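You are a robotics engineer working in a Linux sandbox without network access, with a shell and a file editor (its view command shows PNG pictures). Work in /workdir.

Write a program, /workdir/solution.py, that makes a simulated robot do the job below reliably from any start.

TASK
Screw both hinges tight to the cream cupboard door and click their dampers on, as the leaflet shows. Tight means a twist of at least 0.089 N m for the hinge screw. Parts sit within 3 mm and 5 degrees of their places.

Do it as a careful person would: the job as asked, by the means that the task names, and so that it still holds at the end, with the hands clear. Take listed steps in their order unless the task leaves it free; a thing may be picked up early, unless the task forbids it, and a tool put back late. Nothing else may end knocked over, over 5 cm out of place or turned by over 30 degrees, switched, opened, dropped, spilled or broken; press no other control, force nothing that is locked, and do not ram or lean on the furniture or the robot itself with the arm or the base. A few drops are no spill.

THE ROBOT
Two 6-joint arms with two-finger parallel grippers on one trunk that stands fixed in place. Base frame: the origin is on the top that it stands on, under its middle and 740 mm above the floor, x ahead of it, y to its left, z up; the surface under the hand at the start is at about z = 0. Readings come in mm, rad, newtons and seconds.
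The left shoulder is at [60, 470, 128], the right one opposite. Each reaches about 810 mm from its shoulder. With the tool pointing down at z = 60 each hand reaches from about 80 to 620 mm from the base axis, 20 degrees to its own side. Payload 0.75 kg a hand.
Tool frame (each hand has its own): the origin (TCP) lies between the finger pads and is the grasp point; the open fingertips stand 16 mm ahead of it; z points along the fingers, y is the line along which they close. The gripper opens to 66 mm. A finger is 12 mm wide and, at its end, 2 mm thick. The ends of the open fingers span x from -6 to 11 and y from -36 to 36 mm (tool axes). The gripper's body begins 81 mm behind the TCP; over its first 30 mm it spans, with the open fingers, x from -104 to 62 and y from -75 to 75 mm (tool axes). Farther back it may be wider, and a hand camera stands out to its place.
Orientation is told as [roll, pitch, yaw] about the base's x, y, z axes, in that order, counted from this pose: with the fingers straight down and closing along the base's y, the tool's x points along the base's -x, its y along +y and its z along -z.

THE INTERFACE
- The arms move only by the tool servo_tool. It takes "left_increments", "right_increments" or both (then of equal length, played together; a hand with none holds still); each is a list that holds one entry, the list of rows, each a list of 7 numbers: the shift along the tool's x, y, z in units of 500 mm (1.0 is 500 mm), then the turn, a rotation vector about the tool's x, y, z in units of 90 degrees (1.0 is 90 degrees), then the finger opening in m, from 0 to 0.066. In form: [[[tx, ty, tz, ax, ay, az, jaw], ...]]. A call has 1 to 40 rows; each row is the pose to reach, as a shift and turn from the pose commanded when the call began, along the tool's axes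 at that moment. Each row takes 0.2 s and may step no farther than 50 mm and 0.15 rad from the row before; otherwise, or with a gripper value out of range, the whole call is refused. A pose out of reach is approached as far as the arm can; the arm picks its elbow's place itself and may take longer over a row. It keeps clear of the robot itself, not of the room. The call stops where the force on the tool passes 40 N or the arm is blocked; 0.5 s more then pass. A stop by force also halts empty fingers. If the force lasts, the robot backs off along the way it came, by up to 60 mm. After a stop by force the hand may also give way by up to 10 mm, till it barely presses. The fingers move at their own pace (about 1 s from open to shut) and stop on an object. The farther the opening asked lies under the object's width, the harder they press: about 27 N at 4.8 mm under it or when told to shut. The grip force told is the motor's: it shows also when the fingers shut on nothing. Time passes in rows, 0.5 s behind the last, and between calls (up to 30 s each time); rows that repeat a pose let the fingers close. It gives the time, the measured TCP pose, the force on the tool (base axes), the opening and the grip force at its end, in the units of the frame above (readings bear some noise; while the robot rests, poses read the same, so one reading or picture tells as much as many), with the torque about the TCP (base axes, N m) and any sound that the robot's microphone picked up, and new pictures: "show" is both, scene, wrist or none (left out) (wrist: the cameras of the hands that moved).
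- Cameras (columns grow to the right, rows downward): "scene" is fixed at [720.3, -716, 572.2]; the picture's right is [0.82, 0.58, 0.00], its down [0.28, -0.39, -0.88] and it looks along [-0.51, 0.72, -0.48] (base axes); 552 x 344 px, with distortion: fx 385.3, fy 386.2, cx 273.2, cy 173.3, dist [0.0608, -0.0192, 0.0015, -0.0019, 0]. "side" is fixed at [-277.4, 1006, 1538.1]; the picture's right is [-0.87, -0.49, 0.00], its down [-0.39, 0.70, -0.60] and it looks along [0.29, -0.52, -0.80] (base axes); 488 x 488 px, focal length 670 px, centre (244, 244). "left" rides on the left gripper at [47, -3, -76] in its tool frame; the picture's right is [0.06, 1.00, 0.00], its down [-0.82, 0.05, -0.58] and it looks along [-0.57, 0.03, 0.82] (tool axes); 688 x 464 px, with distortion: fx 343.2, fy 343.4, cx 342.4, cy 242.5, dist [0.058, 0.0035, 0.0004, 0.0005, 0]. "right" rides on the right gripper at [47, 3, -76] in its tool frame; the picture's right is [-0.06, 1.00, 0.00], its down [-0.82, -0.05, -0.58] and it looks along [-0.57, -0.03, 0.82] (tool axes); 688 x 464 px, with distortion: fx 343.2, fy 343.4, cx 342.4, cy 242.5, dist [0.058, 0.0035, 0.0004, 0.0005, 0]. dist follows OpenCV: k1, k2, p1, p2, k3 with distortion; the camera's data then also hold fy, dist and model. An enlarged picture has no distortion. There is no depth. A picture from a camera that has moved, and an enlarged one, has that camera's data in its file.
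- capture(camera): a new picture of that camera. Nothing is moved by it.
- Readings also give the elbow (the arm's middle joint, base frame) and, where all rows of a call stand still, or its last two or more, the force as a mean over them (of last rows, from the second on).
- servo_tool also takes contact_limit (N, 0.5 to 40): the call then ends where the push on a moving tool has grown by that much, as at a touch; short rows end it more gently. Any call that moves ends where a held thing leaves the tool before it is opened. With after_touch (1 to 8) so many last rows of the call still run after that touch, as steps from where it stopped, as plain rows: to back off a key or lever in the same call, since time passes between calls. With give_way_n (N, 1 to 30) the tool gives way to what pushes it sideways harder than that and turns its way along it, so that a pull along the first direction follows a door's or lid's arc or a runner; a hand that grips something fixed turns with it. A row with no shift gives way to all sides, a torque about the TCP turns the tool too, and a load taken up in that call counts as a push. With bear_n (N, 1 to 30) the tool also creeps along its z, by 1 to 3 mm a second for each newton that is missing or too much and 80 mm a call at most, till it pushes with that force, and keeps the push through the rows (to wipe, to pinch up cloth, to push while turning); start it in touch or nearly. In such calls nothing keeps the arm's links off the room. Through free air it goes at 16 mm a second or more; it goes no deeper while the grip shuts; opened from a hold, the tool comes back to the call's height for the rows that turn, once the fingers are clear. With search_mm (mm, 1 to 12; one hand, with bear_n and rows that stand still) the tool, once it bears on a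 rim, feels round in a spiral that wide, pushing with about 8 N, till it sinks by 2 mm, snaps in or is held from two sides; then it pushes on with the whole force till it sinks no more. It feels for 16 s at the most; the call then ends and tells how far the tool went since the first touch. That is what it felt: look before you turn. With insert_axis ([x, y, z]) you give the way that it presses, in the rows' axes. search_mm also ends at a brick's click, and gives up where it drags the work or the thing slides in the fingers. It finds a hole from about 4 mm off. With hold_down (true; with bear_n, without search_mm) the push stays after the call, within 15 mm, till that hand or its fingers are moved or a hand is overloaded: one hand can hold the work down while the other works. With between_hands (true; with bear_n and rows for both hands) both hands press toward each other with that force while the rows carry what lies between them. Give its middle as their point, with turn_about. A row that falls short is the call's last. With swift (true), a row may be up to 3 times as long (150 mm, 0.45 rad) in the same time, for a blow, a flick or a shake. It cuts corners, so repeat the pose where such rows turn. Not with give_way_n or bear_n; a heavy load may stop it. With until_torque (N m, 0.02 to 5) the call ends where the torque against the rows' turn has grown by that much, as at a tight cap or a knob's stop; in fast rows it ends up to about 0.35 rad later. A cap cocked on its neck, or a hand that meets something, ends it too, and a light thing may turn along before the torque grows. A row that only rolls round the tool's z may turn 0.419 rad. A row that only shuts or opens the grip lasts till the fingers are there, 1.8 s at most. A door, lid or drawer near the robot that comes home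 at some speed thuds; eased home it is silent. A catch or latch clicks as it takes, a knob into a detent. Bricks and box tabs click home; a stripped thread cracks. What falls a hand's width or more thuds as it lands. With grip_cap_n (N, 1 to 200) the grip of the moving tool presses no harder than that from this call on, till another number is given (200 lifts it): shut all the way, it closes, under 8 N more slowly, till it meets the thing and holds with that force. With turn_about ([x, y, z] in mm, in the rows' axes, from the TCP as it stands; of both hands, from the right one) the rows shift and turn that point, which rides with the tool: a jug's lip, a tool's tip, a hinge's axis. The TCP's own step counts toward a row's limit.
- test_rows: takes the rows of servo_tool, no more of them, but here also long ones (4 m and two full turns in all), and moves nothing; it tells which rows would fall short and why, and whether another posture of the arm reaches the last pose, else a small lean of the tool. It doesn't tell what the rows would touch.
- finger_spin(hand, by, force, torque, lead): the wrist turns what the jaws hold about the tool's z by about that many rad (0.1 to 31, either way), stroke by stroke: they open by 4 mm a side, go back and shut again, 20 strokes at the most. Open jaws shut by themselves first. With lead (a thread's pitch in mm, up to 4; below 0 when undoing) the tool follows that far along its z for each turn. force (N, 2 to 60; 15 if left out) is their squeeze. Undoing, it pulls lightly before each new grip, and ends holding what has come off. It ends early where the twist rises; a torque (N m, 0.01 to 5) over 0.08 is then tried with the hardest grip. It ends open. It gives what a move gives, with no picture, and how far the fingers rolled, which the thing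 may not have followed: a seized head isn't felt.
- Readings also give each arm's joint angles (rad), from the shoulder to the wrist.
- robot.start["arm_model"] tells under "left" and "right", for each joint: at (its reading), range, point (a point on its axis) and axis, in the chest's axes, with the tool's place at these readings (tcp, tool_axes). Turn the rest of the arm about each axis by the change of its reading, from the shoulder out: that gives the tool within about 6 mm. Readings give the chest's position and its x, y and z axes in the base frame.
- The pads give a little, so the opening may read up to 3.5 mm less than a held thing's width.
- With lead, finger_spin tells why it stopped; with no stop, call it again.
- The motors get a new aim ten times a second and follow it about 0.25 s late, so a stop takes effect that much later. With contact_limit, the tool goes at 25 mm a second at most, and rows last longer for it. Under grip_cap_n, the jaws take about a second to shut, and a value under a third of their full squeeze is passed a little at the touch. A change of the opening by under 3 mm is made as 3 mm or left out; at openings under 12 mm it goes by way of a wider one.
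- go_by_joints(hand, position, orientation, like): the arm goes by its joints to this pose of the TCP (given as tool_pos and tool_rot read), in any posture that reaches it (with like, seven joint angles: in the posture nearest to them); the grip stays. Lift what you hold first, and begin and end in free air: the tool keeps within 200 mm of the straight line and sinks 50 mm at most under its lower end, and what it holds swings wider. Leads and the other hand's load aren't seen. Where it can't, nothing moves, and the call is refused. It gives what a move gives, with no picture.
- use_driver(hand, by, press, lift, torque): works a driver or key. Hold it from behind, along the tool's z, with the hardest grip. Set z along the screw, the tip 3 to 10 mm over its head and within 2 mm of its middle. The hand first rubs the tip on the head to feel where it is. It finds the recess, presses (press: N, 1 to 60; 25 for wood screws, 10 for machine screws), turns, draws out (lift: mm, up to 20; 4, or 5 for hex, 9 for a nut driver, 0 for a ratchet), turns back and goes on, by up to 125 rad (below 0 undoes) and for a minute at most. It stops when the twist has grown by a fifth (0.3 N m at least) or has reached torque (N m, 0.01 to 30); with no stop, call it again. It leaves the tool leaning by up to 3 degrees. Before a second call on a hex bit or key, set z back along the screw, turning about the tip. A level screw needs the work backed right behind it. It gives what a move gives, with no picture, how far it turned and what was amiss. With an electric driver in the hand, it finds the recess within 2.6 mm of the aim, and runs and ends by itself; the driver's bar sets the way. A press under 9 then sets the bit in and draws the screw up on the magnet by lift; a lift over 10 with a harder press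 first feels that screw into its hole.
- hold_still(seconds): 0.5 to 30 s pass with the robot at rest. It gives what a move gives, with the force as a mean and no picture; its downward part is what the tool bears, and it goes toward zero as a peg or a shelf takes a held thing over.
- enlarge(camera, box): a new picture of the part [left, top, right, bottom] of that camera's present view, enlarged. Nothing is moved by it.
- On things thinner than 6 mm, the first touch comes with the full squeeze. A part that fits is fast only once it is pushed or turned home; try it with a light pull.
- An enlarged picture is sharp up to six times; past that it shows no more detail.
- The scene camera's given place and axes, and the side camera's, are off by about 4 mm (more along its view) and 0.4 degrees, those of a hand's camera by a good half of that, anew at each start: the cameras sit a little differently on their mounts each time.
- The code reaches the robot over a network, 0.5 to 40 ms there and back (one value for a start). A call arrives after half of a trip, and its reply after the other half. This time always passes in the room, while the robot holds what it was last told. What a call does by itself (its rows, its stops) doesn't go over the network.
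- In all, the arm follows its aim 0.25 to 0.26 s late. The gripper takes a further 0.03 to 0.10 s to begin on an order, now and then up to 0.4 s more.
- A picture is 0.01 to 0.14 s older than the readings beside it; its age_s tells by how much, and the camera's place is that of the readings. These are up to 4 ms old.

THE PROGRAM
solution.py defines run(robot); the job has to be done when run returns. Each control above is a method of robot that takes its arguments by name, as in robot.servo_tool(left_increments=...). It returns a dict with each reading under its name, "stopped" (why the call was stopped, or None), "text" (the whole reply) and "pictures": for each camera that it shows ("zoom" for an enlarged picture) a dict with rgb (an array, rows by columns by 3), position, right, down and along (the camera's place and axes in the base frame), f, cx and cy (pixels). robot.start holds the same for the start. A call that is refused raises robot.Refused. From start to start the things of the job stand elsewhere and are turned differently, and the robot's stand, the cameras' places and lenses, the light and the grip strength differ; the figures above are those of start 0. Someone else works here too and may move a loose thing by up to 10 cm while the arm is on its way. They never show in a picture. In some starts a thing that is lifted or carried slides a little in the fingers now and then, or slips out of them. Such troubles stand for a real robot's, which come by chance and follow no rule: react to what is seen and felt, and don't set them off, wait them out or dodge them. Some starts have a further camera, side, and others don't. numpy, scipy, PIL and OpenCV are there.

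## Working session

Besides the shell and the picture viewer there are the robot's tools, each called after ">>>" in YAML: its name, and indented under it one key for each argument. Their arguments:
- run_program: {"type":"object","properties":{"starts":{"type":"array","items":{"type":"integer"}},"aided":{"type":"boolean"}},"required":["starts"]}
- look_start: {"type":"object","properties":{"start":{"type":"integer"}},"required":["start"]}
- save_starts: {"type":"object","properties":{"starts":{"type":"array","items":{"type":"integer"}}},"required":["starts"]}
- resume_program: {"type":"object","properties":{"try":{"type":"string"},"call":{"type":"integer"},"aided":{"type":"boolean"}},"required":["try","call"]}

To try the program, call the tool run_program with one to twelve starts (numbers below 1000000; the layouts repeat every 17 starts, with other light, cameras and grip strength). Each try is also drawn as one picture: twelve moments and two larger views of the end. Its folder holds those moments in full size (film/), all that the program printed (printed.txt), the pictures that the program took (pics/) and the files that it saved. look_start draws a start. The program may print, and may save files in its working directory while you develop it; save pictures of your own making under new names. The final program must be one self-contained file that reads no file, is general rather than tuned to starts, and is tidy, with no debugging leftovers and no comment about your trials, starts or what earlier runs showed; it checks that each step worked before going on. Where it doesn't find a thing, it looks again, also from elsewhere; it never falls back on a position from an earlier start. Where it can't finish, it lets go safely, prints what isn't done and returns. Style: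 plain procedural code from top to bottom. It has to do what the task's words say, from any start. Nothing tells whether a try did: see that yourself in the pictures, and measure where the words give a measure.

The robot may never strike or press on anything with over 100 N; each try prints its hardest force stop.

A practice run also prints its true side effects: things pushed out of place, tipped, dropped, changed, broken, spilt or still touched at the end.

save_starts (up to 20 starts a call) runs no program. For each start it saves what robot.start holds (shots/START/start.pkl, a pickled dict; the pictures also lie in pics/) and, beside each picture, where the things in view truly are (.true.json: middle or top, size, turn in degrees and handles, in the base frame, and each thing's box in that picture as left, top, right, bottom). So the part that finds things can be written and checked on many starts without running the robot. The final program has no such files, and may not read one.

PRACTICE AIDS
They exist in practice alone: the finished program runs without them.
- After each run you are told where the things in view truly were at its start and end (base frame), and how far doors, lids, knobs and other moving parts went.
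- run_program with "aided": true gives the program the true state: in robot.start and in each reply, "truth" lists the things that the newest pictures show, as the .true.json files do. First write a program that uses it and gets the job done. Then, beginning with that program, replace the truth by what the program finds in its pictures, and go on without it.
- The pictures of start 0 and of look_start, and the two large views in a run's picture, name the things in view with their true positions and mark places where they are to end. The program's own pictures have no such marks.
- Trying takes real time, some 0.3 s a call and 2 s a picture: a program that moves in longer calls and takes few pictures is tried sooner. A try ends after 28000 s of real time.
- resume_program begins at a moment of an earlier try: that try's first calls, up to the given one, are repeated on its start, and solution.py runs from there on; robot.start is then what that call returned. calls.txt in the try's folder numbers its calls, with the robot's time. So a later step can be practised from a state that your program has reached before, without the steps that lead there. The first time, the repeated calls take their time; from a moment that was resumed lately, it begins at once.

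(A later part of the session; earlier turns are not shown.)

View /workdir/v/a.png

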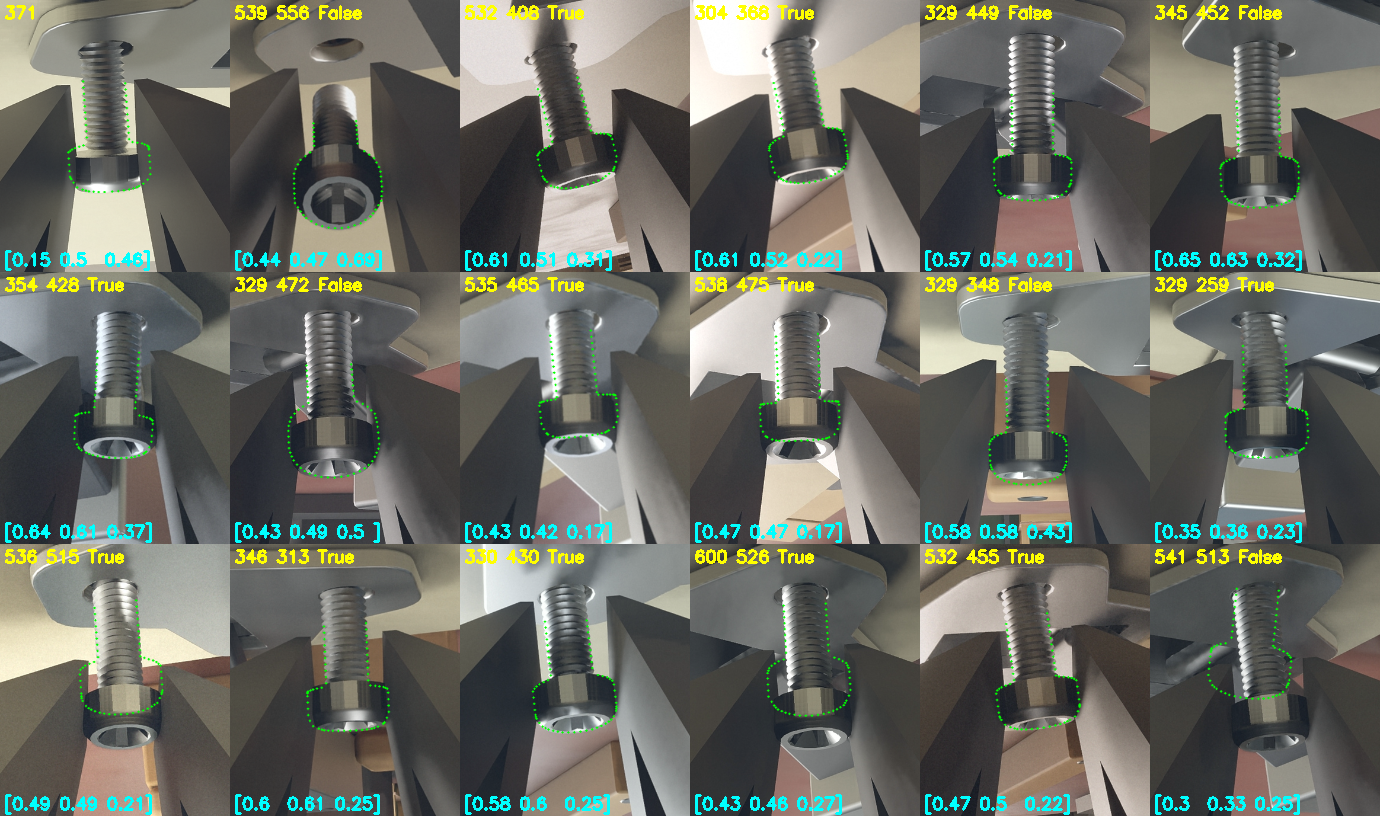

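```bash
cd /workdir && ls && ls src && wc -l src/*.py && cat src/h_handle.py
```

```text
H.pkl
H2.pkl
an.py
an2.py
an3.py
bitR.pkl
biterr.py
bitpics.pkl
build.sh
cards.py
dev.py
doorpics.pkl
e1.py
e2.py
e3.py
e4.py
e5.py
ed.py
final_v1.py
final_v2.py
final_v3.py
fits.pkl
gb.pkl
head.py
lib.py
lib0.py
lib1.py
lint.py
lst.py
m.py
m_drop.py
m_full.py
m_lean.py
mont.py
pc.py
pics
plot.py
probe2.pkl
probe3.pkl
runs
screwpics.pkl
shots
show.py
solution.py
src
src_058
src_063
src_065
src_067
src_069
src_old1
src_old2
src_old3
src_old4
src_old5
src_old6
src_old7
src_old8
standrows.pkl
start0
t.py
t1.py
t10.py
t2.py
t3.py
t4.py
t5.py
t6.py
t7.py
t8.py
t9.py
tr.sh
u1.py
u2.py
u3.py
u4.py
u5.py
u6.py
u7.py
u8.py
u9.py
v
v1.py
v2.py
v3.py
v4.py
v5.py
v6.pkl
v6.py
v7.py
vis1.py
viz.py
a_geometry.py
b_motion.py
c_door.py
d_parts.py
e_room.py
f_survey.py
g_find.py
h_handle.py
i_driver.py
z_run.py
   180 src/a_geometry.py
   184 src/b_motion.py
   263 src/c_door.py
   300 src/d_parts.py
   210 src/e_room.py
   230 src/f_survey.py
   226 src/g_find.py
   482 src/h_handle.py
   227 src/i_driver.py
    69 src/z_run.py
  2371 total
# ---------------------------------------------------------------- choosing grips

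APPROACH = 40.0         # the height over a grip from which a hand looks at it
BY_HINGES = np.any([footprint(bore + shell(*box), 20) for bore in BORES for box in HINGE['boxes']], axis=0)


def crowding(job, arm, tool, jaw):
    """How awkward this pose is for the hand, by its joints and the things about; infinite if it can't be taken."""
    q, raised = joints_for(arm, tool), joints_for(arm, shifted(tool, UP * APPROACH))
    if not (within_range(q, 0.09) and within_range(raised, 0.06)) or abs(q - raised).max() > 0.6:
        return np.inf
    hand = dict(arm, jaw=jaw, load=None)
    points = body_points(hand, q)
    finger_ends = norm(points - tool[:3, 3], axis=1) < jaw / 2 + 25
    depths = job['heights'][cell_of(points)] - points[:, 2]
    room = elbow_room(hand, q, points, shoulder_of(arm['other'])[None])
    if (depths[~finger_ends].max() > -3 or np.any(room + TIGHT < 0)
            or np.any(points[:, 2] < np.maximum(job['tall'], FLOOR)[cell_of(points)] - 3)):
        return np.inf
    near_misses = np.clip(job['padded'][cell_of(points)] + 6 - points[:, 2], 0, 10)[~finger_ends]
    limits = np.r_[q - LOWEST, HIGHEST - q, abs(q[4]) - 0.2]
    near_failures = sum(np.exp(-(norm(q - failure) / 0.25) ** 2) for failure in arm['failures'])
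    return (0.01 * np.maximum(depths[finger_ends], 0).sum() + 0.02 * near_misses.sum() + 0.4 * max(4 - room[0], 0)
            + 20 * np.maximum(0.3 - limits, 0).sum() + 0.3 * abs(q[3]) + 6 * near_failures)


def screw_view_cost(job, arm, tool, slot):
    """How ill this pose suits lining a screw up. The hand has to see the hole, and leave the other one a side view."""
    eye, hole = apply(tool, arm['mount'][:3, 3]) + UP * SCREW['lead_in'], apply(slot, SCREW_HOLE)
    if eye[2] <= slot[2, 3] + 18 or not in_sight(job, eye, hole):
        return np.inf
    toward_other = direction((eye - hole)[:2]) @ direction((shoulder_of(arm['other']) - hole)[:2])
    return 10 * max(toward_other - 0.7, 0) + 8 * max(0.9 - joints_for(arm, tool)[4], 0)


def best_place(job, arm, kind, grip, slot):
    """The cost and pose of the easiest way in which the arm can set a part into a slot with this grip."""
    ways = [(np.inf, None)]
    for place in (slot @ pose(rotation=about_z(angle)) for angle in kind['turns']):
        cost = screw_view_cost(job, arm, place @ grip, slot) if kind is SCREW else 0
        if cost < np.inf:
            ways.append((cost + crowding(job, arm, place @ grip, kind['opening']), place))
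    return min(ways, key=lambda way: way[0])


def list_ways(job, kind, slots):
    """For each arm and grip that can fill one of the slots, the earlier the better: cost, arm, grip and slot."""
    ways = []
    for arm, (rank, grip) in itertools.product(job['arms'].values(), enumerate(kind['grips'])):
        costs = [best_place(job, arm, kind, grip, slot)[0] + 10 * order for order, slot in enumerate(slots)]
        if min(costs) < np.inf:
            ways.append((min(costs) + 0.7 * rank, arm, grip, int(np.argmin(costs))))
    return ways


def direct_way(job, kind, frame, ways):
    """The cheapest of the ways for a part that lies at this pose."""
    ways = [(cost + crowding(job, arm, frame @ grip, kind['opening']), arm, grip, slot)
            for cost, arm, grip, slot in ways]
    return min([(np.inf, None, None, None)] + ways, key=lambda way: way[0])


def relay_way(job, kind, frame, takers, ways, rest):
    """Cost, arm, grip and a free spot where one of the takers can lay the part down, to be fitted in one of the ways.

    Without ways any spot will do.
    """
    free = ~BY_HINGES & (widened(job['occupied'] | ~job['bench'], 18 + kind['size'] / 10) == 0)
    cells, best = CELLS[free], (np.inf, None, None, None)
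    nearness = np.exp(-norm(cells - middle_of(kind, frame), axis=1) / (3 * kind['size'] + 60))
    found = 0
    for place in job['random'].choice(cells, 1500, p=nearness / nearness.sum()) if len(cells) and takers else []:
        spot = resting(place, job['random'].uniform(-np.pi, np.pi), rest)
        if not free[cell_of(apply(spot, kind['hull']))].all():
            continue
        cost = norm((spot - frame)[:3, 3]) / 100 + FLOOR[cell_of(place)] / 4
        if ways is not None:
            cost += direct_way(job, kind, spot, ways)[0]
        for first_cost, arm, grip in takers if cost < np.inf else []:
            total = cost + first_cost + crowding(job, arm, spot @ grip, kind['opening'])
            best = min(best, (total, arm, grip, spot), key=lambda way: way[0])
        found += cost < np.inf and best[0] < np.inf
        if found > 40:
            break
    return best


def skewed(frame, grip, angle):
    """A grip on a lying part, turned about the vertical. The fingers turn the part into line as they shut."""
    return inverse(frame) @ swivelled(pose(), apply(frame @ grip, [0, 0, 13]), about_z(angle)) @ frame @ grip


def list_takers(job, kind, frame):
    """The easiest ways to take up a part that lies at this pose, whatever comes after: cost, arm and grip."""
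    holds = [(0.3 * rank + 15 * skew ** 2, skewed(frame, hold, skew + reverse))
             for rank, hold in enumerate(kind['grips'])
             for skew in kind['skews'] for reverse in (0, np.pi)]
    takers = [(crowding(job, arm, frame @ hold, kind['opening']) + cost, arm, hold)
              for arm in job['arms'].values() for cost, hold in holds]
    return sorted((taker for taker in takers if taker[0] < np.inf), key=lambda taker: taker[0])[:8]


def choose_way(job, kind, frame, ways):
    """The arm and grip for a loose part, and the slot that it goes to; no slot if it has to be laid down first."""
    cost, arm, grip, index = direct_way(job, kind, frame, ways)
    if cost < min([way[0] for way in ways] + [np.inf]) + 6:
        return arm, grip, index
    relay = relay_way(job, kind, frame, list_takers(job, kind, frame), ways, kind['rests'][0])
    return (arm, grip, index) if cost <= relay[0] + 1 else (relay[1], relay[2], None)


# ---------------------------------------------------------------- picking up and laying down


def holding(arm):
    return arm['load'] is not None and abs(arm['width'] - arm['load']['width']) < 1.5 + 0.08 * arm['load']['width']


def load_now(arm):
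    return tool_now(arm) @ arm['held']


def find_load(picture, arm, model):
    """Measures in a picture of the hand's own camera how the load sits in the fingers. False if it doesn't show."""
    kind, frame = arm['load'], load_now(arm)
    if is_screw(kind) and picture is not None:
        picture = roughened(picture, frame[:3, 3])
    frames = [frame @ slip for slip in kind['slips']]
    found = match(picture, model, frames, 6, 0.5 * kind['grain'], kind['slack'], tool_now(arm)[:3, :3])
    if found is not None:
        arm['held'] = inverse(tool_now(arm)) @ (aligned(found[:3, 3], found[:3, 2], frame) if is_screw(kind) else found)
    return found is not None


def check_grip(robot, arm):
    """Whether the load is still in the fingers and shows there; notes how it sits."""
    if not holding(arm):
        return False
    kind = arm['load']
    picture = zoom(robot, arm, middle_of(kind, load_now(arm)), 0.55 * kind['size'] + 4)
    return find_load(picture, arm, kind['model'])


def let_go(robot, arm, height=APPROACH):
    """Opens the fingers without a jerk and takes the hand up and away."""
    opening, arm['load'], arm['weight'] = arm['load']['opening'], None, 0.0
    relax(robot, arm)
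    set_jaw(robot, arm, opening)
    rise(robot, arm, height, 8)


def approach(robot, job, arm, kind, frame, grip):
    """Takes the open hand over a part that was seen at this pose. Gives its pose as seen from there, or None."""
    ready_to_look(arm)
    above = joints_for(arm, shifted(frame @ grip, UP * APPROACH))
    if not is_clear(arm, above, widened(job['tall'], 6), other_points(arm)):
        set_jaw(robot, arm, kind['opening'])
    if not travel(robot, job, arm, above):
        return None
    middle = middle_of(kind, frame)
    frames = [swivelled(pose(), middle, about_z(step * yaw_step(kind))) @ frame for step in range(-4, 5)]
    return find_lying(zoom(robot, arm, middle, 0.55 * kind['size'] + 12), kind, frames, 12, 0.7 * kind['grain'])


def pick(robot, job, arm, kind, frame, grip):
    """Takes up the part under the hand. False if the grip fails."""
    arm['jaw'], above = kind['opening'], 6 + kind['lead_in'] / 2
    goal = shifted(frame @ grip, UP * above)
    plunge = hover(robot, arm, goal, [0, 0, 12], 0.4 + kind['accuracy'], above + kind['touch'])
    skew = wrap(2 * (heading((frame @ grip)[:3, 1]) - heading((frame @ kind['grips'][0])[:3, 1]))) / 2
    arm['load'], arm['held'], arm['heard'] = kind, inverse(skewed(frame, grip, -skew)), ''
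    if plunge and play(robot, arm, plunge):
        if arm['reply'][arm['side'] + '_ft_force'][2] > 16:       # fingers that press so hard can't slide shut
            relax(robot, arm)
        set_jaw(robot, arm, 0)
    if not holding(arm):
        let_go(robot, arm)
        return False
    mark(job, kind, frame, False)
    rise(robot, arm, 28, 6)
    check_grip(robot, arm)
    return True


def carry(robot, job, arm, place):
    """Takes the load to a pose and measures its grip there."""
    goal = joints_for(arm, place @ inverse(arm['held']))
    return holding(arm) and travel(robot, job, arm, goal) and check_grip(robot, arm)


def free_spot(job, arm, ways):
    """A pose on the bench for the load: lying ready to be fitted, else lying in any way, else just as it is held."""
    kind, frame = arm['load'], load_now(arm)
    as_held = pose(-UP * (kind['hull'] @ frame[2, :3]).min(), frame[:3, :3])
    for rest, wanted in ((kind['rests'][0], ways), (kind['rests'][0], None), (as_held, None)):
        spot = relay_way(job, kind, frame, [(0, arm, inverse(arm['held']))], wanted, rest)[3]
        if spot is not None:
            return spot
    return None


def lay_down(robot, job, arm, ways):
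    """Lays the load on a free spot from which it can be fitted. Gives its pose there, or None if it was lost."""
    kind, spot = arm['load'], None
    for _ in range(4):
        if holding(arm):
            spot = free_spot(job, arm, ways)
        if spot is not None and holding(arm):
            carry(robot, job, arm, shifted(spot, UP * 25))
            if norm(gap(spot, load_now(arm))[:2]) < 20 + 0.2 * kind['size']:
                break
        spot = None
    if holding(arm):
        if spot is None or not within_range(joints_for(arm, spot @ inverse(arm['held'])), 0.0):
            points = body_points(arm, arm['q'])
            spot = shifted(load_now(arm), -UP * (points[:, 2] - np.maximum(FLOOR, job['tall'])[cell_of(points)]).min())
        slide(robot, arm, shifted(spot @ inverse(arm['held']), -UP * 2.5), 6)
    placed = holding(arm)
    let_go(robot, arm, APPROACH if placed else 5)
    if placed:
        mark(job, kind, spot, True)
    return spot if placed else None


# ---------------------------------------------------------------- fitting parts

FINGERTIPS = np.array([2.0, 0.0, 16.0])
SCREW_HOLE = np.array([0, 0, -9.8])         # the hole in the flange, from under the head of a screw that stands in it


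def line_up(robot, arm, place, depth):
    """Holds the load's nose right over its place. Gives the aims that take it a depth past that place, or None."""
    kind = arm['load']
    goal = shifted(place, UP * kind['lead_in']) @ inverse(arm['held'])
    return hover(robot, arm, goal, apply(arm['held'], kind['nose']), kind['accuracy'], kind['lead_in'] + depth)


def nose_miss(arm, place):
    return apply(load_now(arm), arm['load']['nose']) - apply(place, arm['load']['nose'])


def can_place(job, arm, place):
    """Whether the hand can take its load to this pose, as that now sits in the fingers."""
    return crowding(job, arm, place @ inverse(arm['held']), arm['load']['opening']) < np.inf


def press_till_snap(robot, arm, point, forces):
    """Pushes a point of the tool down harder and harder till something is heard to snap in."""
    aim = arm['aim']
    for force in forces:
        aims = [aim + strain(arm, arm['q'], -UP * push, point) for push in (force - 2, force, force)]
        if 'snap' in arm['heard'] or not play(robot, arm, aims):
            break
    return 'snap' in arm['heard']


def bring_over(robot, job, arm, slot):
    """Carries the load to a little over a slot. Gives the pose that it is to take there, or None."""
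    cost, place = best_place(job, arm, arm['load'], inverse(arm['held']), slot)
    if cost < np.inf and carry(robot, job, arm, shifted(place, UP * (16 + arm['load']['lead_in']))):
        return place
    return None


def set_in(robot, job, arm, slot, forces):
    """Lowers the load into a slot, a little off the middle if it stays out. The fingers stay shut."""
    kind = arm['load']
    for offset in probes(1.3):
        for _ in range(3):
            if not can_place(job, arm, slot):
                return False
            plunge, before = line_up(robot, arm, shifted(slot, offset), 3.5), nose_miss(arm, slot)
            if not plunge or not check_grip(robot, arm):
                return False
            if norm(nose_miss(arm, slot) - before) < 2 * kind['accuracy']:
                break
        play(robot, arm, plunge)
        snapped = press_till_snap(robot, arm, apply(arm['held'], kind['nose']), forces)
        if snapped or holding(arm) and nose_miss(arm, slot)[2] < 2.8:
            return True
        rise(robot, arm, kind['lead_in'], 5)
        if not check_grip(robot, arm):
            return False
    return False


def seen_near(robot, arm, kind, slot):
    """The pose of a part at or near its slot, as the hand over it sees it, or None."""
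    set_jaw(robot, arm, 66)
    picture = zoom(robot, arm, middle_of(kind, slot), 0.55 * kind['size'] + 10)
    return match(picture, kind['model'], [slot], 6, 0.6 * kind['grain'], [2, 2, 2, 0.06, 0.06, 0.06])


def is_in(frame, slot):
    return frame is not None and norm(gap(slot, frame)[:3]) < 3 and norm(gap(slot, frame)[3:]) < 0.07


def fit_hinge(robot, job, arm, slot):
    """Sets the held hinge into its bore and lets go. True if it then lies flat in it."""
    if bring_over(robot, job, arm, slot) is None or not set_in(robot, job, arm, slot, []):
        return False
    let_go(robot, arm)
    return is_in(seen_near(robot, arm, HINGE, slot), slot)


def post_watcher(robot, job, watcher, target, first_eye):
    """Takes a hand to where its camera sees a target from low down, across the line of sight of a first eye."""
    first = heading(target - first_eye)
    ready_to_look(watcher)
    headings = first + np.outer([-1, 1], np.arange(0.7, 2.5, 0.1)).ravel()
    posts = watch_posts(job, watcher, target, (160, 280), (0.7, 1.2), headings)
    posts.sort(key=lambda post: 0.02 * effort(watcher, post[0]) + 0.5 * abs(post[1][2])
               - abs(np.sin(heading(post[1]) - first)))
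    return any(travel(robot, job, watcher, q) for q, _ in posts[:4])


def screw_by_two_views(arm, own, side):
    """The pose of the held screw, or None. Only the other hand's picture tells how it is pitched."""
    frame = load_now(arm)
    side = without_fingers(roughened(side, frame[:3, 3]), arm)
    frames = [swivelled(frame, [0, 0, -8], about_y(pitch)) for pitch in np.arange(-6, 7) * 0.08]
    again = match(side, shank_model, frames, 6, 0.3, [1, 1, 1, 0.05, 0.05, 0.05])
    return None if again is None else placed_by_two_views(side, again, own, frame, -SCREW_LENGTH)


def sight_screw(robot, arm, hole):
    """Measures the held screw against its hole with both hands' cameras. Gives the hand that can't see, or None."""
    watcher = arm['other']
    own, side = (zoom(robot, viewer, hole[:3, 3] + UP * 9, 19) for viewer in (arm, watcher))
    if not register(own, arm, screw_hole_model, hole, 4, 0.3) or not find_load(own, arm, screw_model):
        return arm
    frame = screw_by_two_views(arm, own, side) if register(side, watcher, screw_hole_model, hole, 4, 0.3) else None
    if frame is None:
        return watcher
    arm['held'] = inverse(tool_now(arm)) @ frame
    return None


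def has_entered(robot, arm, place):
    """Whether the held screw has gone into its hole, and has not swung aside in the fingers instead."""
    own, side = (zoom(robot, viewer, place[:3, 3], 17) for viewer in (arm, arm['other']))
    if not holding(arm) or side is None or not find_load(own, arm, started_model):
        return False
    frame = screw_by_two_views(arm, own, side)
    if frame is not None and frame[2, 2] < np.cos(0.25):
        arm['held'] = inverse(tool_now(arm)) @ frame
        return False
    miss = gap(load_now(arm), place)
    return miss[2] < 1.5 and norm(miss[:2]) < 2


def push_screw_in(robot, job, arm, place):
    """Lines the held screw up with its hole and pushes it in. False if the hand has to go about it in another way."""
    hole, blind, misses = pose(apply(place, SCREW_HOLE)), arm['other'], 0
    for attempt in range(10):
        if misses > 2 or not holding(arm) or not can_place(job, arm, place):
            break
        if blind is arm['other'] and not post_watcher(robot, job, blind, hole[:3, 3], camera_now(arm)[:3, 3]):
            break
        plunge = line_up(robot, arm, place, 3)
        if not plunge:
            break
        blind = sight_screw(robot, arm, hole)
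        misses += blind is not None
        upright = load_now(arm)[2, 2] > np.cos(0.1)
        if blind is None and upright and norm(nose_miss(arm, place)[:2]) < 0.45 + 0.05 * attempt:
            play(robot, arm, plunge[:-1])
            if has_entered(robot, arm, place):
                return play(robot, arm, plunge[-1:])
            rise(robot, arm, SCREW['lead_in'] + 3, 5)
            check_grip(robot, arm)
    rise(robot, arm, 12, 5)
    return False


def screw_stands(robot, arm, slot):
    """Whether the hand's camera shows a screw upright in a slot."""
    picture = zoom(robot, arm, slot[:3, 3], 15)
    for view in [] if picture is None else [roughened(picture, slot[:3, 3]), picture]:
        frame = match(view, started_model, [slot], 3, 0.3, [1, 1, 1, 0.1, 0.1, 0.1])
        if frame is not None and frame[2, 2] > np.cos(0.2):
            return True
    return False


def start_screw(robot, job, arm, slot):
    """Stands the held screw in its hole while the other hand watches, and lets go. True if it stays standing."""
    for _ in range(3):
        place = bring_over(robot, job, arm, slot) if park(robot, job, arm['other']) else None
        if place is None:
            break
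        if push_screw_in(robot, job, arm, place) or not holding(arm):
            let_go(robot, arm)
            return screw_stands(robot, arm['other'], slot)
        arm['failures'].append(joints_for(arm, place @ inverse(arm['held'])))
    return False


def click_damper_on(robot, job, arm, slot):
    """Presses the held damper onto its hinge, with the fingertips if the grip is too weak. True if it snaps in."""
    arm['heard'] = ''
    if bring_over(robot, job, arm, slot) is None or not set_in(robot, job, arm, slot, (6, 10, 14, 18)):
        return False
    grip = slot @ inverse(arm['held'])
    let_go(robot, arm)
    if 'snap' not in arm['heard'] and is_in(seen_near(robot, arm, DAMPER, slot), slot):
        set_jaw(robot, arm, 10)
        on_top = pose(apply(slot, UP * DAMPER_TOP), grip[:3, :3]) @ pose(-FINGERTIPS)
        plunge = hover(robot, arm, shifted(on_top, UP * 8), FINGERTIPS, 1.0, 9)
        if plunge and play(robot, arm, plunge):
            press_till_snap(robot, arm, FINGERTIPS, (8, 14, 20, 25, 30))
        rise(robot, arm, APPROACH, 8)
    return 'snap' in arm['heard']


def find_again(robot, job, kind, place):
    """The pose of a part that was last known to be near this place. Without it, the map is renewed round the place."""
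    frame = inspect(robot, job, kind, place, 16 + 0.4 * kind['size'])
    if frame is None:
        survey_again(robot, job, disc(place, 130 + kind['size'] / 2))
    return frame


def move_aside(robot, job, kind, frame, ways):
    """Takes a loose part up in any way and lays it on a free spot. Gives its pose after that try, or None."""
    held_as, takers = kind, list_takers(job, kind, frame)
    if kind is SCREW and not takers:
        held_as, takers = SCREW_BY_ENDS, list_takers(job, SCREW_BY_ENDS, frame)
    if not takers:
        return None
    _, arm, grip = takers[0]
    park(robot, job, arm['other'])
    seen = approach(robot, job, arm, held_as, frame, grip)
    if seen is not None and pick(robot, job, arm, held_as, seen, grip):
        return lay_down(robot, job, arm, ways)
    arm['failures'].append(joints_for(arm, frame @ grip))
    return find_again(robot, job, kind, middle_of(kind, frame))


def install(robot, job, kind, slots, fit):
    """Fills the slots with loose parts of a kind. Gives the slots that stay empty."""
    slots, frame = list(slots), None
    job['tried'][:] = False
    for _ in range(7 * len(slots) + 6):
        frame = find_part(robot, job, kind) if slots and frame is None else frame
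        if frame is None:
            break
        ways = list_ways(job, kind, slots)
        arm, grip, index = choose_way(job, kind, frame, ways)
        if arm is None:
            frame = move_aside(robot, job, kind, frame, ways) if ways else None
            continue
        park(robot, job, arm['other'])
        seen = approach(robot, job, arm, kind, frame, grip)
        if seen is not None and crowding(job, arm, seen @ grip, kind['opening']) == np.inf:
            frame = seen
        elif seen is None or not pick(robot, job, arm, kind, seen, grip):
            arm['failures'].append(joints_for(arm, frame @ grip))
            frame = find_again(robot, job, kind, middle_of(kind, frame))
        elif index is not None and fit(robot, job, arm, slots[index]):
            mark_fitted(job, kind, slots.pop(index))
            frame = None
        else:
            frame = lay_down(robot, job, arm, ways) if arm['load'] else None
            if frame is None:
                frame = find_again(robot, job, kind, middle_of(kind, load_now(arm)))
    return slots


def clear_away(robot, job, kind, slots):
    """Lays those loose parts of a kind elsewhere that no hand could get at once the hinges are in."""
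    job['tried'] = ~BY_HINGES
    for _ in range(8):
        place = hint(job, kind)
        if place is None:
            break
        frame = inspect(robot, job, kind, place, 8 + 0.4 * kind['size'])
        in_the_way = frame is not None and BY_HINGES[cell_of(middle_of(kind, frame))]
        if not in_the_way or move_aside(robot, job, kind, frame, list_ways(job, kind, slots)) is None:
            job['tried'] |= disc(place, kind['patch'])
```

```bash
cd /workdir && ls -d src_* | tail -5; for f in src/*.py; do b=$(basename $f); diff -u src_069/$b $f; done | head -300
```

```text
src_old4
src_old5
src_old6
src_old7
src_old8
--- src_069/d_parts.py	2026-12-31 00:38:47.562840567 +0000
+++ src/d_parts.py	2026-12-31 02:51:53.273625175 +0000
@@ -1,5 +1,6 @@
 # ---------------------------------------------------------------- the shapes of the parts
 
+FLANGE = 2.8        # how thick it is
 HINGE_ARM_TOP = 16.0
 SOCKET = -49.7
 DAMPER_TOP = 17.1
--- src_069/g_find.py	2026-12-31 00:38:47.564213659 +0000
+++ src/g_find.py	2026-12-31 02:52:15.474682517 +0000
@@ -1,6 +1,7 @@
 # ---------------------------------------------------------------- the kinds of parts, and finding them
 
 LYING_SCREW = about_y(np.radians(-81))
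+LEANING_SCREW = about_y(np.radians(-30))        # with its tip in the hole of a flange
 THREADED = 0.026        # the least contrast of stripes that tells a thread
 
 
@@ -136,7 +137,7 @@
     """Whether what shows at this pose is a loose part. By a hinge or an edge, that takes a screw's clear thread."""
     if whereabouts(job, kind)[cell_of(apply(frame, kind['hull']))].any():
         return True
-    in_the_open = job['tall'][cell_of(middle_of(kind, frame))] < DOOR_TOP + 5
+    in_the_open = job['tall'][cell_of(middle_of(kind, frame))] < DOOR_TOP + 10
     return kind is SCREW and in_the_open and thread_contrast(picture, frame) > THREADED
 
 
@@ -145,7 +146,7 @@
     yaws = np.arange(0, 2 * np.pi, yaw_step(kind))
     searches = [([resting(place, yaw, rest) for yaw in yaws for rest in rests], radius)
                 for rests in (kind['rests'], kind['odd_rests']) if rests]
-    if kind is SCREW and picture is not None:
+    if kind is SCREW:
         searches.insert(1, (on_stripes(picture, place, radius), 4))
     for frames, reach in searches:
         frame = find_lying(picture, kind, frames, reach, kind['grain'])
@@ -154,20 +155,36 @@
     return None
 
 
-def inspect(robot, job, kind, place, radius):
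-    """Looks from above for a part that lies within a radius of a place. Gives its pose, or None."""
-    target = place * [1, 1, 0] + UP * np.maximum(FLOOR + 8, job['tall'])[cell_of(place)]
-    near = 140 + kind['size'] + radius / 2
+def close_up(robot, job, target, near, radius, slant):
+    """An enlarged picture of the ball round a target, from about this near and at about this slant, or None."""
     for arm in sorted(job['arms'].values(), key=lambda arm: norm(shoulder_of(arm) - target)):
         ready_to_look(arm)
         park(robot, job, arm['other'])
-        posts = (watch_posts(job, arm, target, (near, near + 30), (0, 0.3))
-                 or watch_posts(job, arm, target, (near, near + 90), (0, 0.7)))
+        posts = (watch_posts(job, arm, target, (near, near + 30), (slant, slant + 0.3))
+                 or watch_posts(job, arm, target, (near, near + 90), (slant, slant + 0.7)))
         if posts and travel(robot, job, arm, min((q for q, _ in posts), key=lambda q: effort(arm, q))):
-            return recognise(job, zoom(robot, arm, target, radius + 0.7 * kind['size']), kind, place, radius)
+            return zoom(robot, arm, target, radius)
     return None
 
 
+def find_standing(robot, job, place):
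+    """The pose of a screw that leans in an unfilled hole near a place, or stands on the flange beside it, or None."""
+    hole = min(SCREW['haunts'], key=lambda hole: norm(hole - place))
+    if norm((hole - place)[:2]) > 20 or not DOOR_TOP < job['tall'][cell_of(hole)] < DOOR_TOP + 5:
+        return None
+    tips = [pose(hole + UP * FLANGE)] + [pose(hole, about_z(i * np.pi / 12) @ LEANING_SCREW) for i in range(24)]
+    picture = close_up(robot, job, hole + UP * 12, 165, 24, 0.65)
+    return find_lying(picture, SCREW, [tip @ pose(UP * SCREW_LENGTH) for tip in tips], 10, SCREW['grain'])
+
+
+def inspect(robot, job, kind, place, radius):
+    """Looks closely for a loose part within a radius of a place. Gives its pose, or None."""
+    target = place * [1, 1, 0] + UP * np.maximum(FLOOR + 8, job['tall'])[cell_of(place)]
+    picture = close_up(robot, job, target, 140 + kind['size'] + radius / 2, radius + 0.7 * kind['size'], 0)
+    frame = None if picture is None else recognise(job, picture, kind, place, radius)
+    return find_standing(robot, job, place) if frame is None and kind is SCREW else frame
+
+
 def find_part(robot, job, kind):
     """The pose of a loose part of this kind. The bench is surveyed anew when the map's hints run out."""
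     for attempt in range(3):
@@ -203,3 +220,7 @@
     update_heights(job)
 
 
+def mark_hole(job, slot, height):
+    """Enters in the map how far a screw now stands out of the flange at a slot."""
+    job['tall'][disc(slot[:3, 3], 11)] = DOOR_TOP + FLANGE + height
+    update_heights(job)
--- src_069/h_handle.py	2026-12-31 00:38:47.562886407 +0000
+++ src/h_handle.py	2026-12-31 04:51:15.185693120 +0000
@@ -314,23 +314,41 @@
     return any(travel(robot, job, watcher, q) for q, _ in posts[:4])
 
 
+def screw_by_two_views(arm, own, side):
+    """The pose of the held screw, or None. Only the other hand's picture tells how it is pitched."""
+    frame = load_now(arm)
+    side = without_fingers(roughened(side, frame[:3, 3]), arm)
+    frames = [swivelled(frame, [0, 0, -8], about_y(pitch)) for pitch in np.arange(-6, 7) * 0.08]
+    again = match(side, shank_model, frames, 6, 0.3, [1, 1, 1, 0.05, 0.05, 0.05])
+    return None if again is None else placed_by_two_views(side, again, own, frame, -SCREW_LENGTH)
+
+
 def sight_screw(robot, arm, hole):
     """Measures the held screw against its hole with both hands' cameras. Gives the hand that can't see, or None."""
     watcher = arm['other']
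     own, side = (zoom(robot, viewer, hole[:3, 3] + UP * 9, 19) for viewer in (arm, watcher))
     if not register(own, arm, screw_hole_model, hole, 4, 0.3) or not find_load(own, arm, screw_model):
         return arm
-    if not register(side, watcher, screw_hole_model, hole, 4, 0.3):
+    frame = screw_by_two_views(arm, own, side) if register(side, watcher, screw_hole_model, hole, 4, 0.3) else None
+    if frame is None:
         return watcher
-    frame, side = load_now(arm), without_fingers(roughened(side, hole[:3, 3]), arm)
-    frames = [swivelled(frame, [0, 0, -8], about_y(pitch)) for pitch in np.arange(-6, 7) * 0.08]
-    again = match(side, shank_model, frames, 6, 0.3, [1, 1, 1, 0.05, 0.05, 0.05])
-    if again is None:
-        return watcher
-    arm['held'] = inverse(tool_now(arm)) @ placed_by_two_views(side, again, own, frame, -SCREW_LENGTH)
+    arm['held'] = inverse(tool_now(arm)) @ frame
     return None
 
 
+def has_entered(robot, arm, place):
+    """Whether the held screw has gone into its hole, and has not swung aside in the fingers instead."""
+    own, side = (zoom(robot, viewer, place[:3, 3], 17) for viewer in (arm, arm['other']))
+    if not holding(arm) or side is None or not find_load(own, arm, started_model):
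+        return False
+    frame = screw_by_two_views(arm, own, side)
+    if frame is not None and frame[2, 2] < np.cos(0.25):
+        arm['held'] = inverse(tool_now(arm)) @ frame
+        return False
+    miss = gap(load_now(arm), place)
+    return miss[2] < 1.5 and norm(miss[:2]) < 2
+
+
 def push_screw_in(robot, job, arm, place):
     """Lines the held screw up with its hole and pushes it in. False if the hand has to go about it in another way."""
     hole, blind, misses = pose(apply(place, SCREW_HOLE)), arm['other'], 0
@@ -347,10 +365,8 @@
         upright = load_now(arm)[2, 2] > np.cos(0.1)
         if blind is None and upright and norm(nose_miss(arm, place)[:2]) < 0.45 + 0.05 * attempt:
             play(robot, arm, plunge[:-1])
-            if holding(arm) and find_load(zoom(robot, arm, place[:3, 3], 15), arm, started_model):
-                miss = gap(load_now(arm), place)
-                if miss[2] < 1.5 and norm(miss[:2]) < 2:
-                    return play(robot, arm, plunge[-1:])
+            if has_entered(robot, arm, place):
+                return play(robot, arm, plunge[-1:])
             rise(robot, arm, SCREW['lead_in'] + 3, 5)
             check_grip(robot, arm)
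     rise(robot, arm, 12, 5)
--- src_069/i_driver.py	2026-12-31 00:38:47.564829630 +0000
+++ src/i_driver.py	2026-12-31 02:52:15.474497607 +0000
@@ -168,8 +168,7 @@
         depth = -nose_miss(arm, place)[2]
         draw_out(robot, arm, place)
         if clicked and (attempt or depth > SEATED):
-            job['tall'][disc(slot[:3, 3], 11)] = slot[2, 3] + HEAD_HEIGHT - SEATED
-            update_heights(job)
+            mark_hole(job, slot, HEAD_HEIGHT)
             return True
     return False
 
--- src_069/z_run.py	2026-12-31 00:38:47.564861370 +0000
+++ src/z_run.py	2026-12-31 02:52:15.474775017 +0000
@@ -1,6 +1,6 @@
 # ---------------------------------------------------------------- the job
 
-HINGE_SLOTS = [pose(bore + UP * 2.8) for bore in BORES[::-1]]
+HINGE_SLOTS = [pose(bore + UP * FLANGE) for bore in BORES[::-1]]
 DAMPER_ON_HINGE = pose([SOCKET, 0, 10.8])
 
 
@@ -39,6 +39,7 @@
         for slot in without(slots, empty):
             if not screw_is_in(robot, job, slot):
                 empty = empty + [slot]
+                mark_hole(job, slot, 0)
                 survey_again(robot, job, disc(slot[:3, 3], 130))
     return slots
 
```

```bash
cd /workdir && cp src/h_handle.py /tmp/h_handle_lean.py && cp src_069/h_handle.py src/h_handle.py && cat src/i_driver.py src/z_run.py
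```

```text
# ---------------------------------------------------------------- the electric driver

DRIVER = kind_of_part(
    name='driver', boxes=[(-21, 21, -21, 21, -34, 76), (-30, 30, -14, 14, -58, -34), (-3, 3, -3, 3, -144, -58)],
    size=220, rests=[pose([0, 0, 21], about_y(np.pi / 2))], width=41.7, opening=66, weight=3.3,
    nose=DRIVER_TIP, turns=np.arange(-20, 21) * 0.08, lead_in=7, accuracy=0.7)
DRIVER_GRIP = pose(rotation=attitude(0, -np.pi / 2))
SEATED = 9.8        # how far a screw goes in from where it stands


def find_handle(robot, arm, frame):
    """The pose of the standing driver near a frame, as the camera under the level hand sees it, or None."""
    frames = [frame @ pose([ahead, 0, 0]) for ahead in (0, -6, 6)]
    return match(green_only(look(robot, arm)), handle_model, frames, 14, 1.2, [4, 4, 0.5, 0.003, 0.003, 0.05])


def bend_wrist(robot, job, arm, bent):
    """Parks the arm with its wrist bent down (1) or up (-1)."""
    return park(robot, job, arm) and (arm['bent'] == bent or swing(robot, arm, [PARKED[bent]]))


def reachable_turn(arm, frame):
    """The standing driver's pose, turned as little as it takes for the level hand to lift it."""
    for angle in (0, 0.15, -0.15, 0.3, -0.3):
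        turned = frame @ pose(rotation=about_z(angle))
        tools = [shifted(turned @ DRIVER_GRIP, UP * height) for height in (0, 60, 120)]
        if all(within_range(joints_for(arm, tool), 0.08) for tool in tools):
            return turned
    return frame


def take_driver(robot, job, arm):
    """Comes down over the standing driver with the hand level, grips its handle and draws it out of the tool block."""
    if not (park(robot, job, arm['other']) and bend_wrist(robot, job, arm, 1) and locate_driver(robot, job)
            and bend_wrist(robot, job, arm, -1)):
        return False
    frame = reachable_turn(arm, job['driver'])
    above = shifted(frame @ DRIVER_GRIP, UP * 95)
    if not travel(robot, job, arm, joints_for(arm, above)):
        return False
    seen = find_handle(robot, arm, job['driver']) if slide(robot, arm, shifted(above, -UP * 40), 8) else None
    if seen is not None:
        job['driver'], frame = (pose([*seen[:2, 3], STANDING], other[:3, :3]) for other in (job['driver'], frame))
        if all(slide(robot, arm, shifted(frame @ DRIVER_GRIP, UP * height), 8) for height in (50, 0)):
            set_jaw(robot, arm, 0)
    arm['load'], arm['held'], arm['weight'] = DRIVER, inverse(DRIVER_GRIP), DRIVER['weight']
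    if holding(arm):
        job['home'] = frame
        rise(robot, arm, 100, 6)
    if not holding(arm):
        let_go(robot, arm, above[2, 3] - tool_now(arm)[2, 3])
        return False
    map_tool_block(job, BLOCK_TOP + 2)
    return True


def find_bit(picture, frames):
    """The pose of the bit near one of the frames, or None. Finds the driver's shaft first, and then where that ends."""
    shaft = match(picture, shaft_model, frames, 18, 0.45, [2, 2, 2, 0.04, 0.04, 0.04])
    if shaft is None:
        return None
    ends = [shaft @ pose(UP * shift) for shift in np.arange(-35, 25, 0.5)]
    here, beyond = (np.array([score for score, _ in search(picture, model, ends, 0, 0.4, False)])
                    for model in (point_model, beyond_point_model))
    if max(here - beyond) < 0.42:
        return None
    end = ends[np.argmax(here - beyond)]
    return fit_edges(picture, bit_model, end, np.repeat([1, 0.02], 3), [0.8, 0.5, 0.3], np.eye(3))[0]


def sight_bit(robot, arm, model, landmark, radius):
    """The other hand's line of sight to the bit's tip, taken against a landmark: two points in tool axes, or None."""
    watcher, frame = arm['other'], load_now(arm)
    picture = zoom(robot, watcher, (landmark[:3, 3] + apply(frame, DRIVER_TIP + UP * 10)) / 2, 50)
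    if not register(picture, watcher, model, landmark, radius, 0.4):
        return None
    pitches = np.arange(-4, 5) * 0.075
    bit = find_bit(picture, [frame @ pose(rotation=about_y(pitch)) @ pose(DRIVER_TIP) for pitch in pitches])
    return None if bit is None else apply(inverse(tool_now(arm)), [picture['pose'][:3, 3], bit[:3, 3]])


def crossing(line, other, least_angle):
    """Where two lines, each given by two points, meet; None if they miss each other or run too much alike."""
    ways = np.array([direction(line[1] - line[0]), direction(other[1] - other[0])])
    lengths = np.linalg.lstsq(ways.T * [1, -1], other[1] - line[1], rcond=None)[0]
    ends = np.array([line[1], other[1]]) + lengths[:, None] * ways
    return ends.mean(0) if norm(ends[0] - ends[1]) < 1.6 and norm(np.cross(*ways)) > least_angle else None


def locate_bit(robot, job, arm, model, landmark, radius):
    """Has the other hand look at the bit and a landmark from two sides, and notes how the driver sits in the grip."""
    watcher, target, sights, lines = arm['other'], landmark[:3, 3] + UP * 4, [], []
    ready_to_look(watcher)
    posts = watch_posts(job, watcher, target, (170, 330), (0.7, 1.2))
    if len(posts) < 20:
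        posts += watch_posts(job, watcher, target, (330, 560), (0.7, 1.25))
    for least_angle in np.linspace(0.62, 0.35, 7):
        if not posts:
            break
        others = np.array(sights or [sight for _, sight in posts])
        q, sight = min(posts, key=lambda post: 0.01 * effort(watcher, post[0]) + 0.3 * abs(post[1][2])
                       - norm(np.cross(others, post[1]), axis=1).mean())
        posts = [post for post in posts if norm(post[1] - sight) > 0.1]
        ready_to_look(watcher)
        line = sight_bit(robot, arm, model, landmark, radius) if travel(robot, job, watcher, q) else None
        if line is None:
            continue
        for tip in (crossing(line, earlier, least_angle) for earlier in lines):
            if tip is not None and abs(norm(tip) - norm(DRIVER_TIP)) < 20:
                arm['held'] = aligned(tip, -tip, arm['held']) @ pose(-DRIVER_TIP)
                return True
        sights, lines = sights + [sight], lines + [line]
    return False


def aim_bit(robot, job, arm, place, model, landmark, radius):
    """Holds the driver a little over a place and measures its bit there. False if either can't be done."""
    over = shifted(place, UP * 20)
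    for _ in range(3):
        if not (holding(arm) and travel(robot, job, arm, joints_for(arm, over @ inverse(arm['held'])))):
            return False
        before = nose_miss(arm, over) - tool_now(arm)[:3, 3]
        if not locate_bit(robot, job, arm, model, landmark, radius):
            return False
        if norm(nose_miss(arm, over) - tool_now(arm)[:3, 3] - before) < 8:
            break
    return True


def feed(robot, arm, place):
    """Follows the screw straight down with an even push, which sets the driver going. True when its clutch clicks."""
    arm['heard'], force = '', 8.0
    tool, point = place @ inverse(arm['held']), apply(arm['held'], DRIVER_TIP)
    for _ in range(24):
        height = nose_miss(arm, place)[2]
        q = joints_for(arm, shifted(tool, UP * (height - 2)))
        way = np.sign(joints_for(arm, shifted(tool, UP * (height - 12))) - q)
        moved = play(robot, arm, [q + lag(arm, q, way) + strain(arm, q, -UP * force, point)] * 5)
        miss = nose_miss(arm, place)
        force += 2 * (height - miss[2] < 0.4)
        if 'click' in arm['heard'] or not moved or norm(miss[:2]) > 3.5 or miss[2] < -SEATED - 7 or force > 16:
            break
    return 'click' in arm['heard']


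def draw_out(robot, arm, place):
    """Turns the driver back a little, as the twist that is left jams its bit, and lifts it off the screw."""
    for _ in range(3):
        relax(robot, arm)
        slide(robot, arm, swivelled(load_now(arm), DRIVER_TIP, about_z(0.05)) @ inverse(arm['held']))
        height = nose_miss(arm, place)[2]
        rise(robot, arm, 12, 4)
        if nose_miss(arm, place)[2] > height + 6:
            break
    rise(robot, arm, 22 - nose_miss(arm, place)[2], 6)


def drive_screw(robot, job, arm, slot):
    """Drives the screw that stands at a slot. True if it goes down all the way and the clutch clicks."""
    on_head = pose(apply(slot, UP * HEAD_HEIGHT) - DRIVER_TIP)
    for attempt in range(3):
        cost, place = best_place(job, arm, DRIVER, inverse(arm['held']), on_head)
        park(robot, job, arm['other'])
        if cost == np.inf or not aim_bit(robot, job, arm, place, head_model, slot, 12 if attempt else 6):
            continue
        plunge = line_up(robot, arm, place, 3)
        clicked = bool(plunge) and play(robot, arm, plunge) and feed(robot, arm, place)
        depth = -nose_miss(arm, place)[2]
        draw_out(robot, arm, place)
        if clicked and (attempt or depth > SEATED):
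            mark_hole(job, slot, HEAD_HEIGHT)
            return True
    return False


def return_driver(robot, job, arm):
    """Stands the driver in the tool block again. True if it is seen to stand there, free of the hand."""
    home = job['home']
    hole = pose([*home[:2, 3], BLOCK_TOP])
    over = pose(apply(hole, -DRIVER_TIP), home[:3, :3])
    for _ in range(8):
        park(robot, job, arm['other'])
        plunge = aim_bit(robot, job, arm, over, block_hole_model, hole, 8) and line_up(robot, arm, over, 8)
        if not plunge:
            continue
        if play(robot, arm, plunge) and nose_miss(arm, over)[2] < -4:
            slide(robot, arm, shifted(home, -UP * 2) @ inverse(arm['held']), 4)
            if nose_miss(arm, over)[2] < -45:
                break
        relax(robot, arm)
        rise(robot, arm, 20 - nose_miss(arm, over)[2], 5)
    else:
        return False
    let_go(robot, arm, 55)
    standing = find_handle(robot, arm, home)
    rise(robot, arm, 50, 8)
    map_tool_block(job, 230)
    bend_wrist(robot, job, arm, 1)
    return standing is not None


def put_aside(robot, job, arm):
    """Lays the driver on a free spot of the bench."""
    grip = inverse(arm['held'])
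    if holding(arm) and bend_wrist(robot, job, arm, 1):
        spot = relay_way(job, DRIVER, load_now(arm), [(0, arm, grip)], None, DRIVER['rests'][0])[3]
        if spot is None or not travel(robot, job, arm, joints_for(arm, shifted(spot, UP * 25) @ grip)):
            return
        slide(robot, arm, shifted(spot, -UP * 3) @ grip, 6)
        job['tall'] = np.maximum(job['tall'], 60 * footprint(apply(spot, DRIVER['hull']), 6))
        update_heights(job)
    let_go(robot, arm)


def drive_screws(robot, job, slots):
    """Fetches the driver, drives the screws that stand at these slots and puts it back. Gives the slots not done."""
    arm = job['arms']['right']
    if not any(take_driver(robot, job, arm) for _ in range(4)):
        return slots
    left = [slot for slot in slots if not drive_screw(robot, job, arm, slot)]
    if return_driver(robot, job, arm):
        job['home'] = None
    elif arm['load']:
        put_aside(robot, job, arm)
    return left


# ---------------------------------------------------------------- the job

HINGE_SLOTS = [pose(bore + UP * FLANGE) for bore in BORES[::-1]]
DAMPER_ON_HINGE = pose([SOCKET, 0, 10.8])


def screw_slots(hinges):
    """Where the screws of these hinges stand before they are driven."""
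    return [hinge @ pose(place + UP * SEATED) for hinge in hinges for place in SCREW_PLACES]


def without(slots, others):
    return [slot for slot in slots if not any(slot is other for other in others)]


def screw_is_in(robot, job, slot):
    """Whether a screw's head shows over the hole of a slot, at any height."""
    arm = min(job['arms'].values(), key=lambda arm: (arm['load'] is not None, norm(shoulder_of(arm) - slot[:3, 3])))
    ready_to_look(arm)
    park(robot, job, arm['other'])
    frames = [shifted(slot, -UP * depth) for depth in np.arange(0, SEATED, 2)]
    for q, _ in watch_posts(job, arm, slot[:3, 3], (160, 280), (0.5, 1.0))[:3]:
        picture = zoom(robot, arm, slot[:3, 3], 22) if travel(robot, job, arm, q) else None
        if match(picture, head_model, frames, 3, 0.3, [1, 1, 1, 0.1, 0.1, 0.1]) is not None:
            return True
    return False


def fasten(robot, job, slots):
    """Stands a screw in each slot and drives them; one that falls out is stood up again. Gives the slots not done."""
    empty = slots
    for _ in range(3):
        empty = install(robot, job, SCREW, empty, start_screw)
        if not without(slots, empty):
            break
        slots = drive_screws(robot, job, without(slots, empty)) + empty
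        if not slots or job['arms']['right']['load']:
            break
        for slot in without(slots, empty):
            if not screw_is_in(robot, job, slot):
                empty = empty + [slot]
                mark_hole(job, slot, 0)
                survey_again(robot, job, disc(slot[:3, 3], 130))
    return slots


def assemble(robot, job):
    """Takes the leaflet's steps in their order. Gives a list of what isn't done."""
    if not get_ready(robot, job):
        return ['anything, as the door was not found']
    clear_away(robot, job, SCREW, screw_slots(HINGE_SLOTS))
    hinges = without(HINGE_SLOTS, install(robot, job, HINGE, HINGE_SLOTS, fit_hinge))
    loose = fasten(robot, job, screw_slots(hinges))
    dampers = [hinge @ DAMPER_ON_HINGE for hinge in hinges]
    if not job['arms']['right']['load']:
        dampers = install(robot, job, DAMPER, dampers, click_damper_on)
    missing = len(HINGE_SLOTS) - len(hinges)
    counts = {'hinges to set in': missing, 'screws to tighten': len(loose) + 2 * missing,
              'dampers to click on': len(dampers) + missing, 'drivers to put back': int(job['home'] is not None)}
    return [f'{count} {what}' for what, count in counts.items() if count]


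def run(robot):
    job = new_job(robot)
    undone = assemble(robot, job)
    left, right = job['arms'].values()
    if park(robot, job, right):
        travel(robot, job, left, lookout(left, 1.0))
    print('Not done: ' + ', '.join(undone) if undone else 'Both hinges are screwed tight and both dampers are on.')
```

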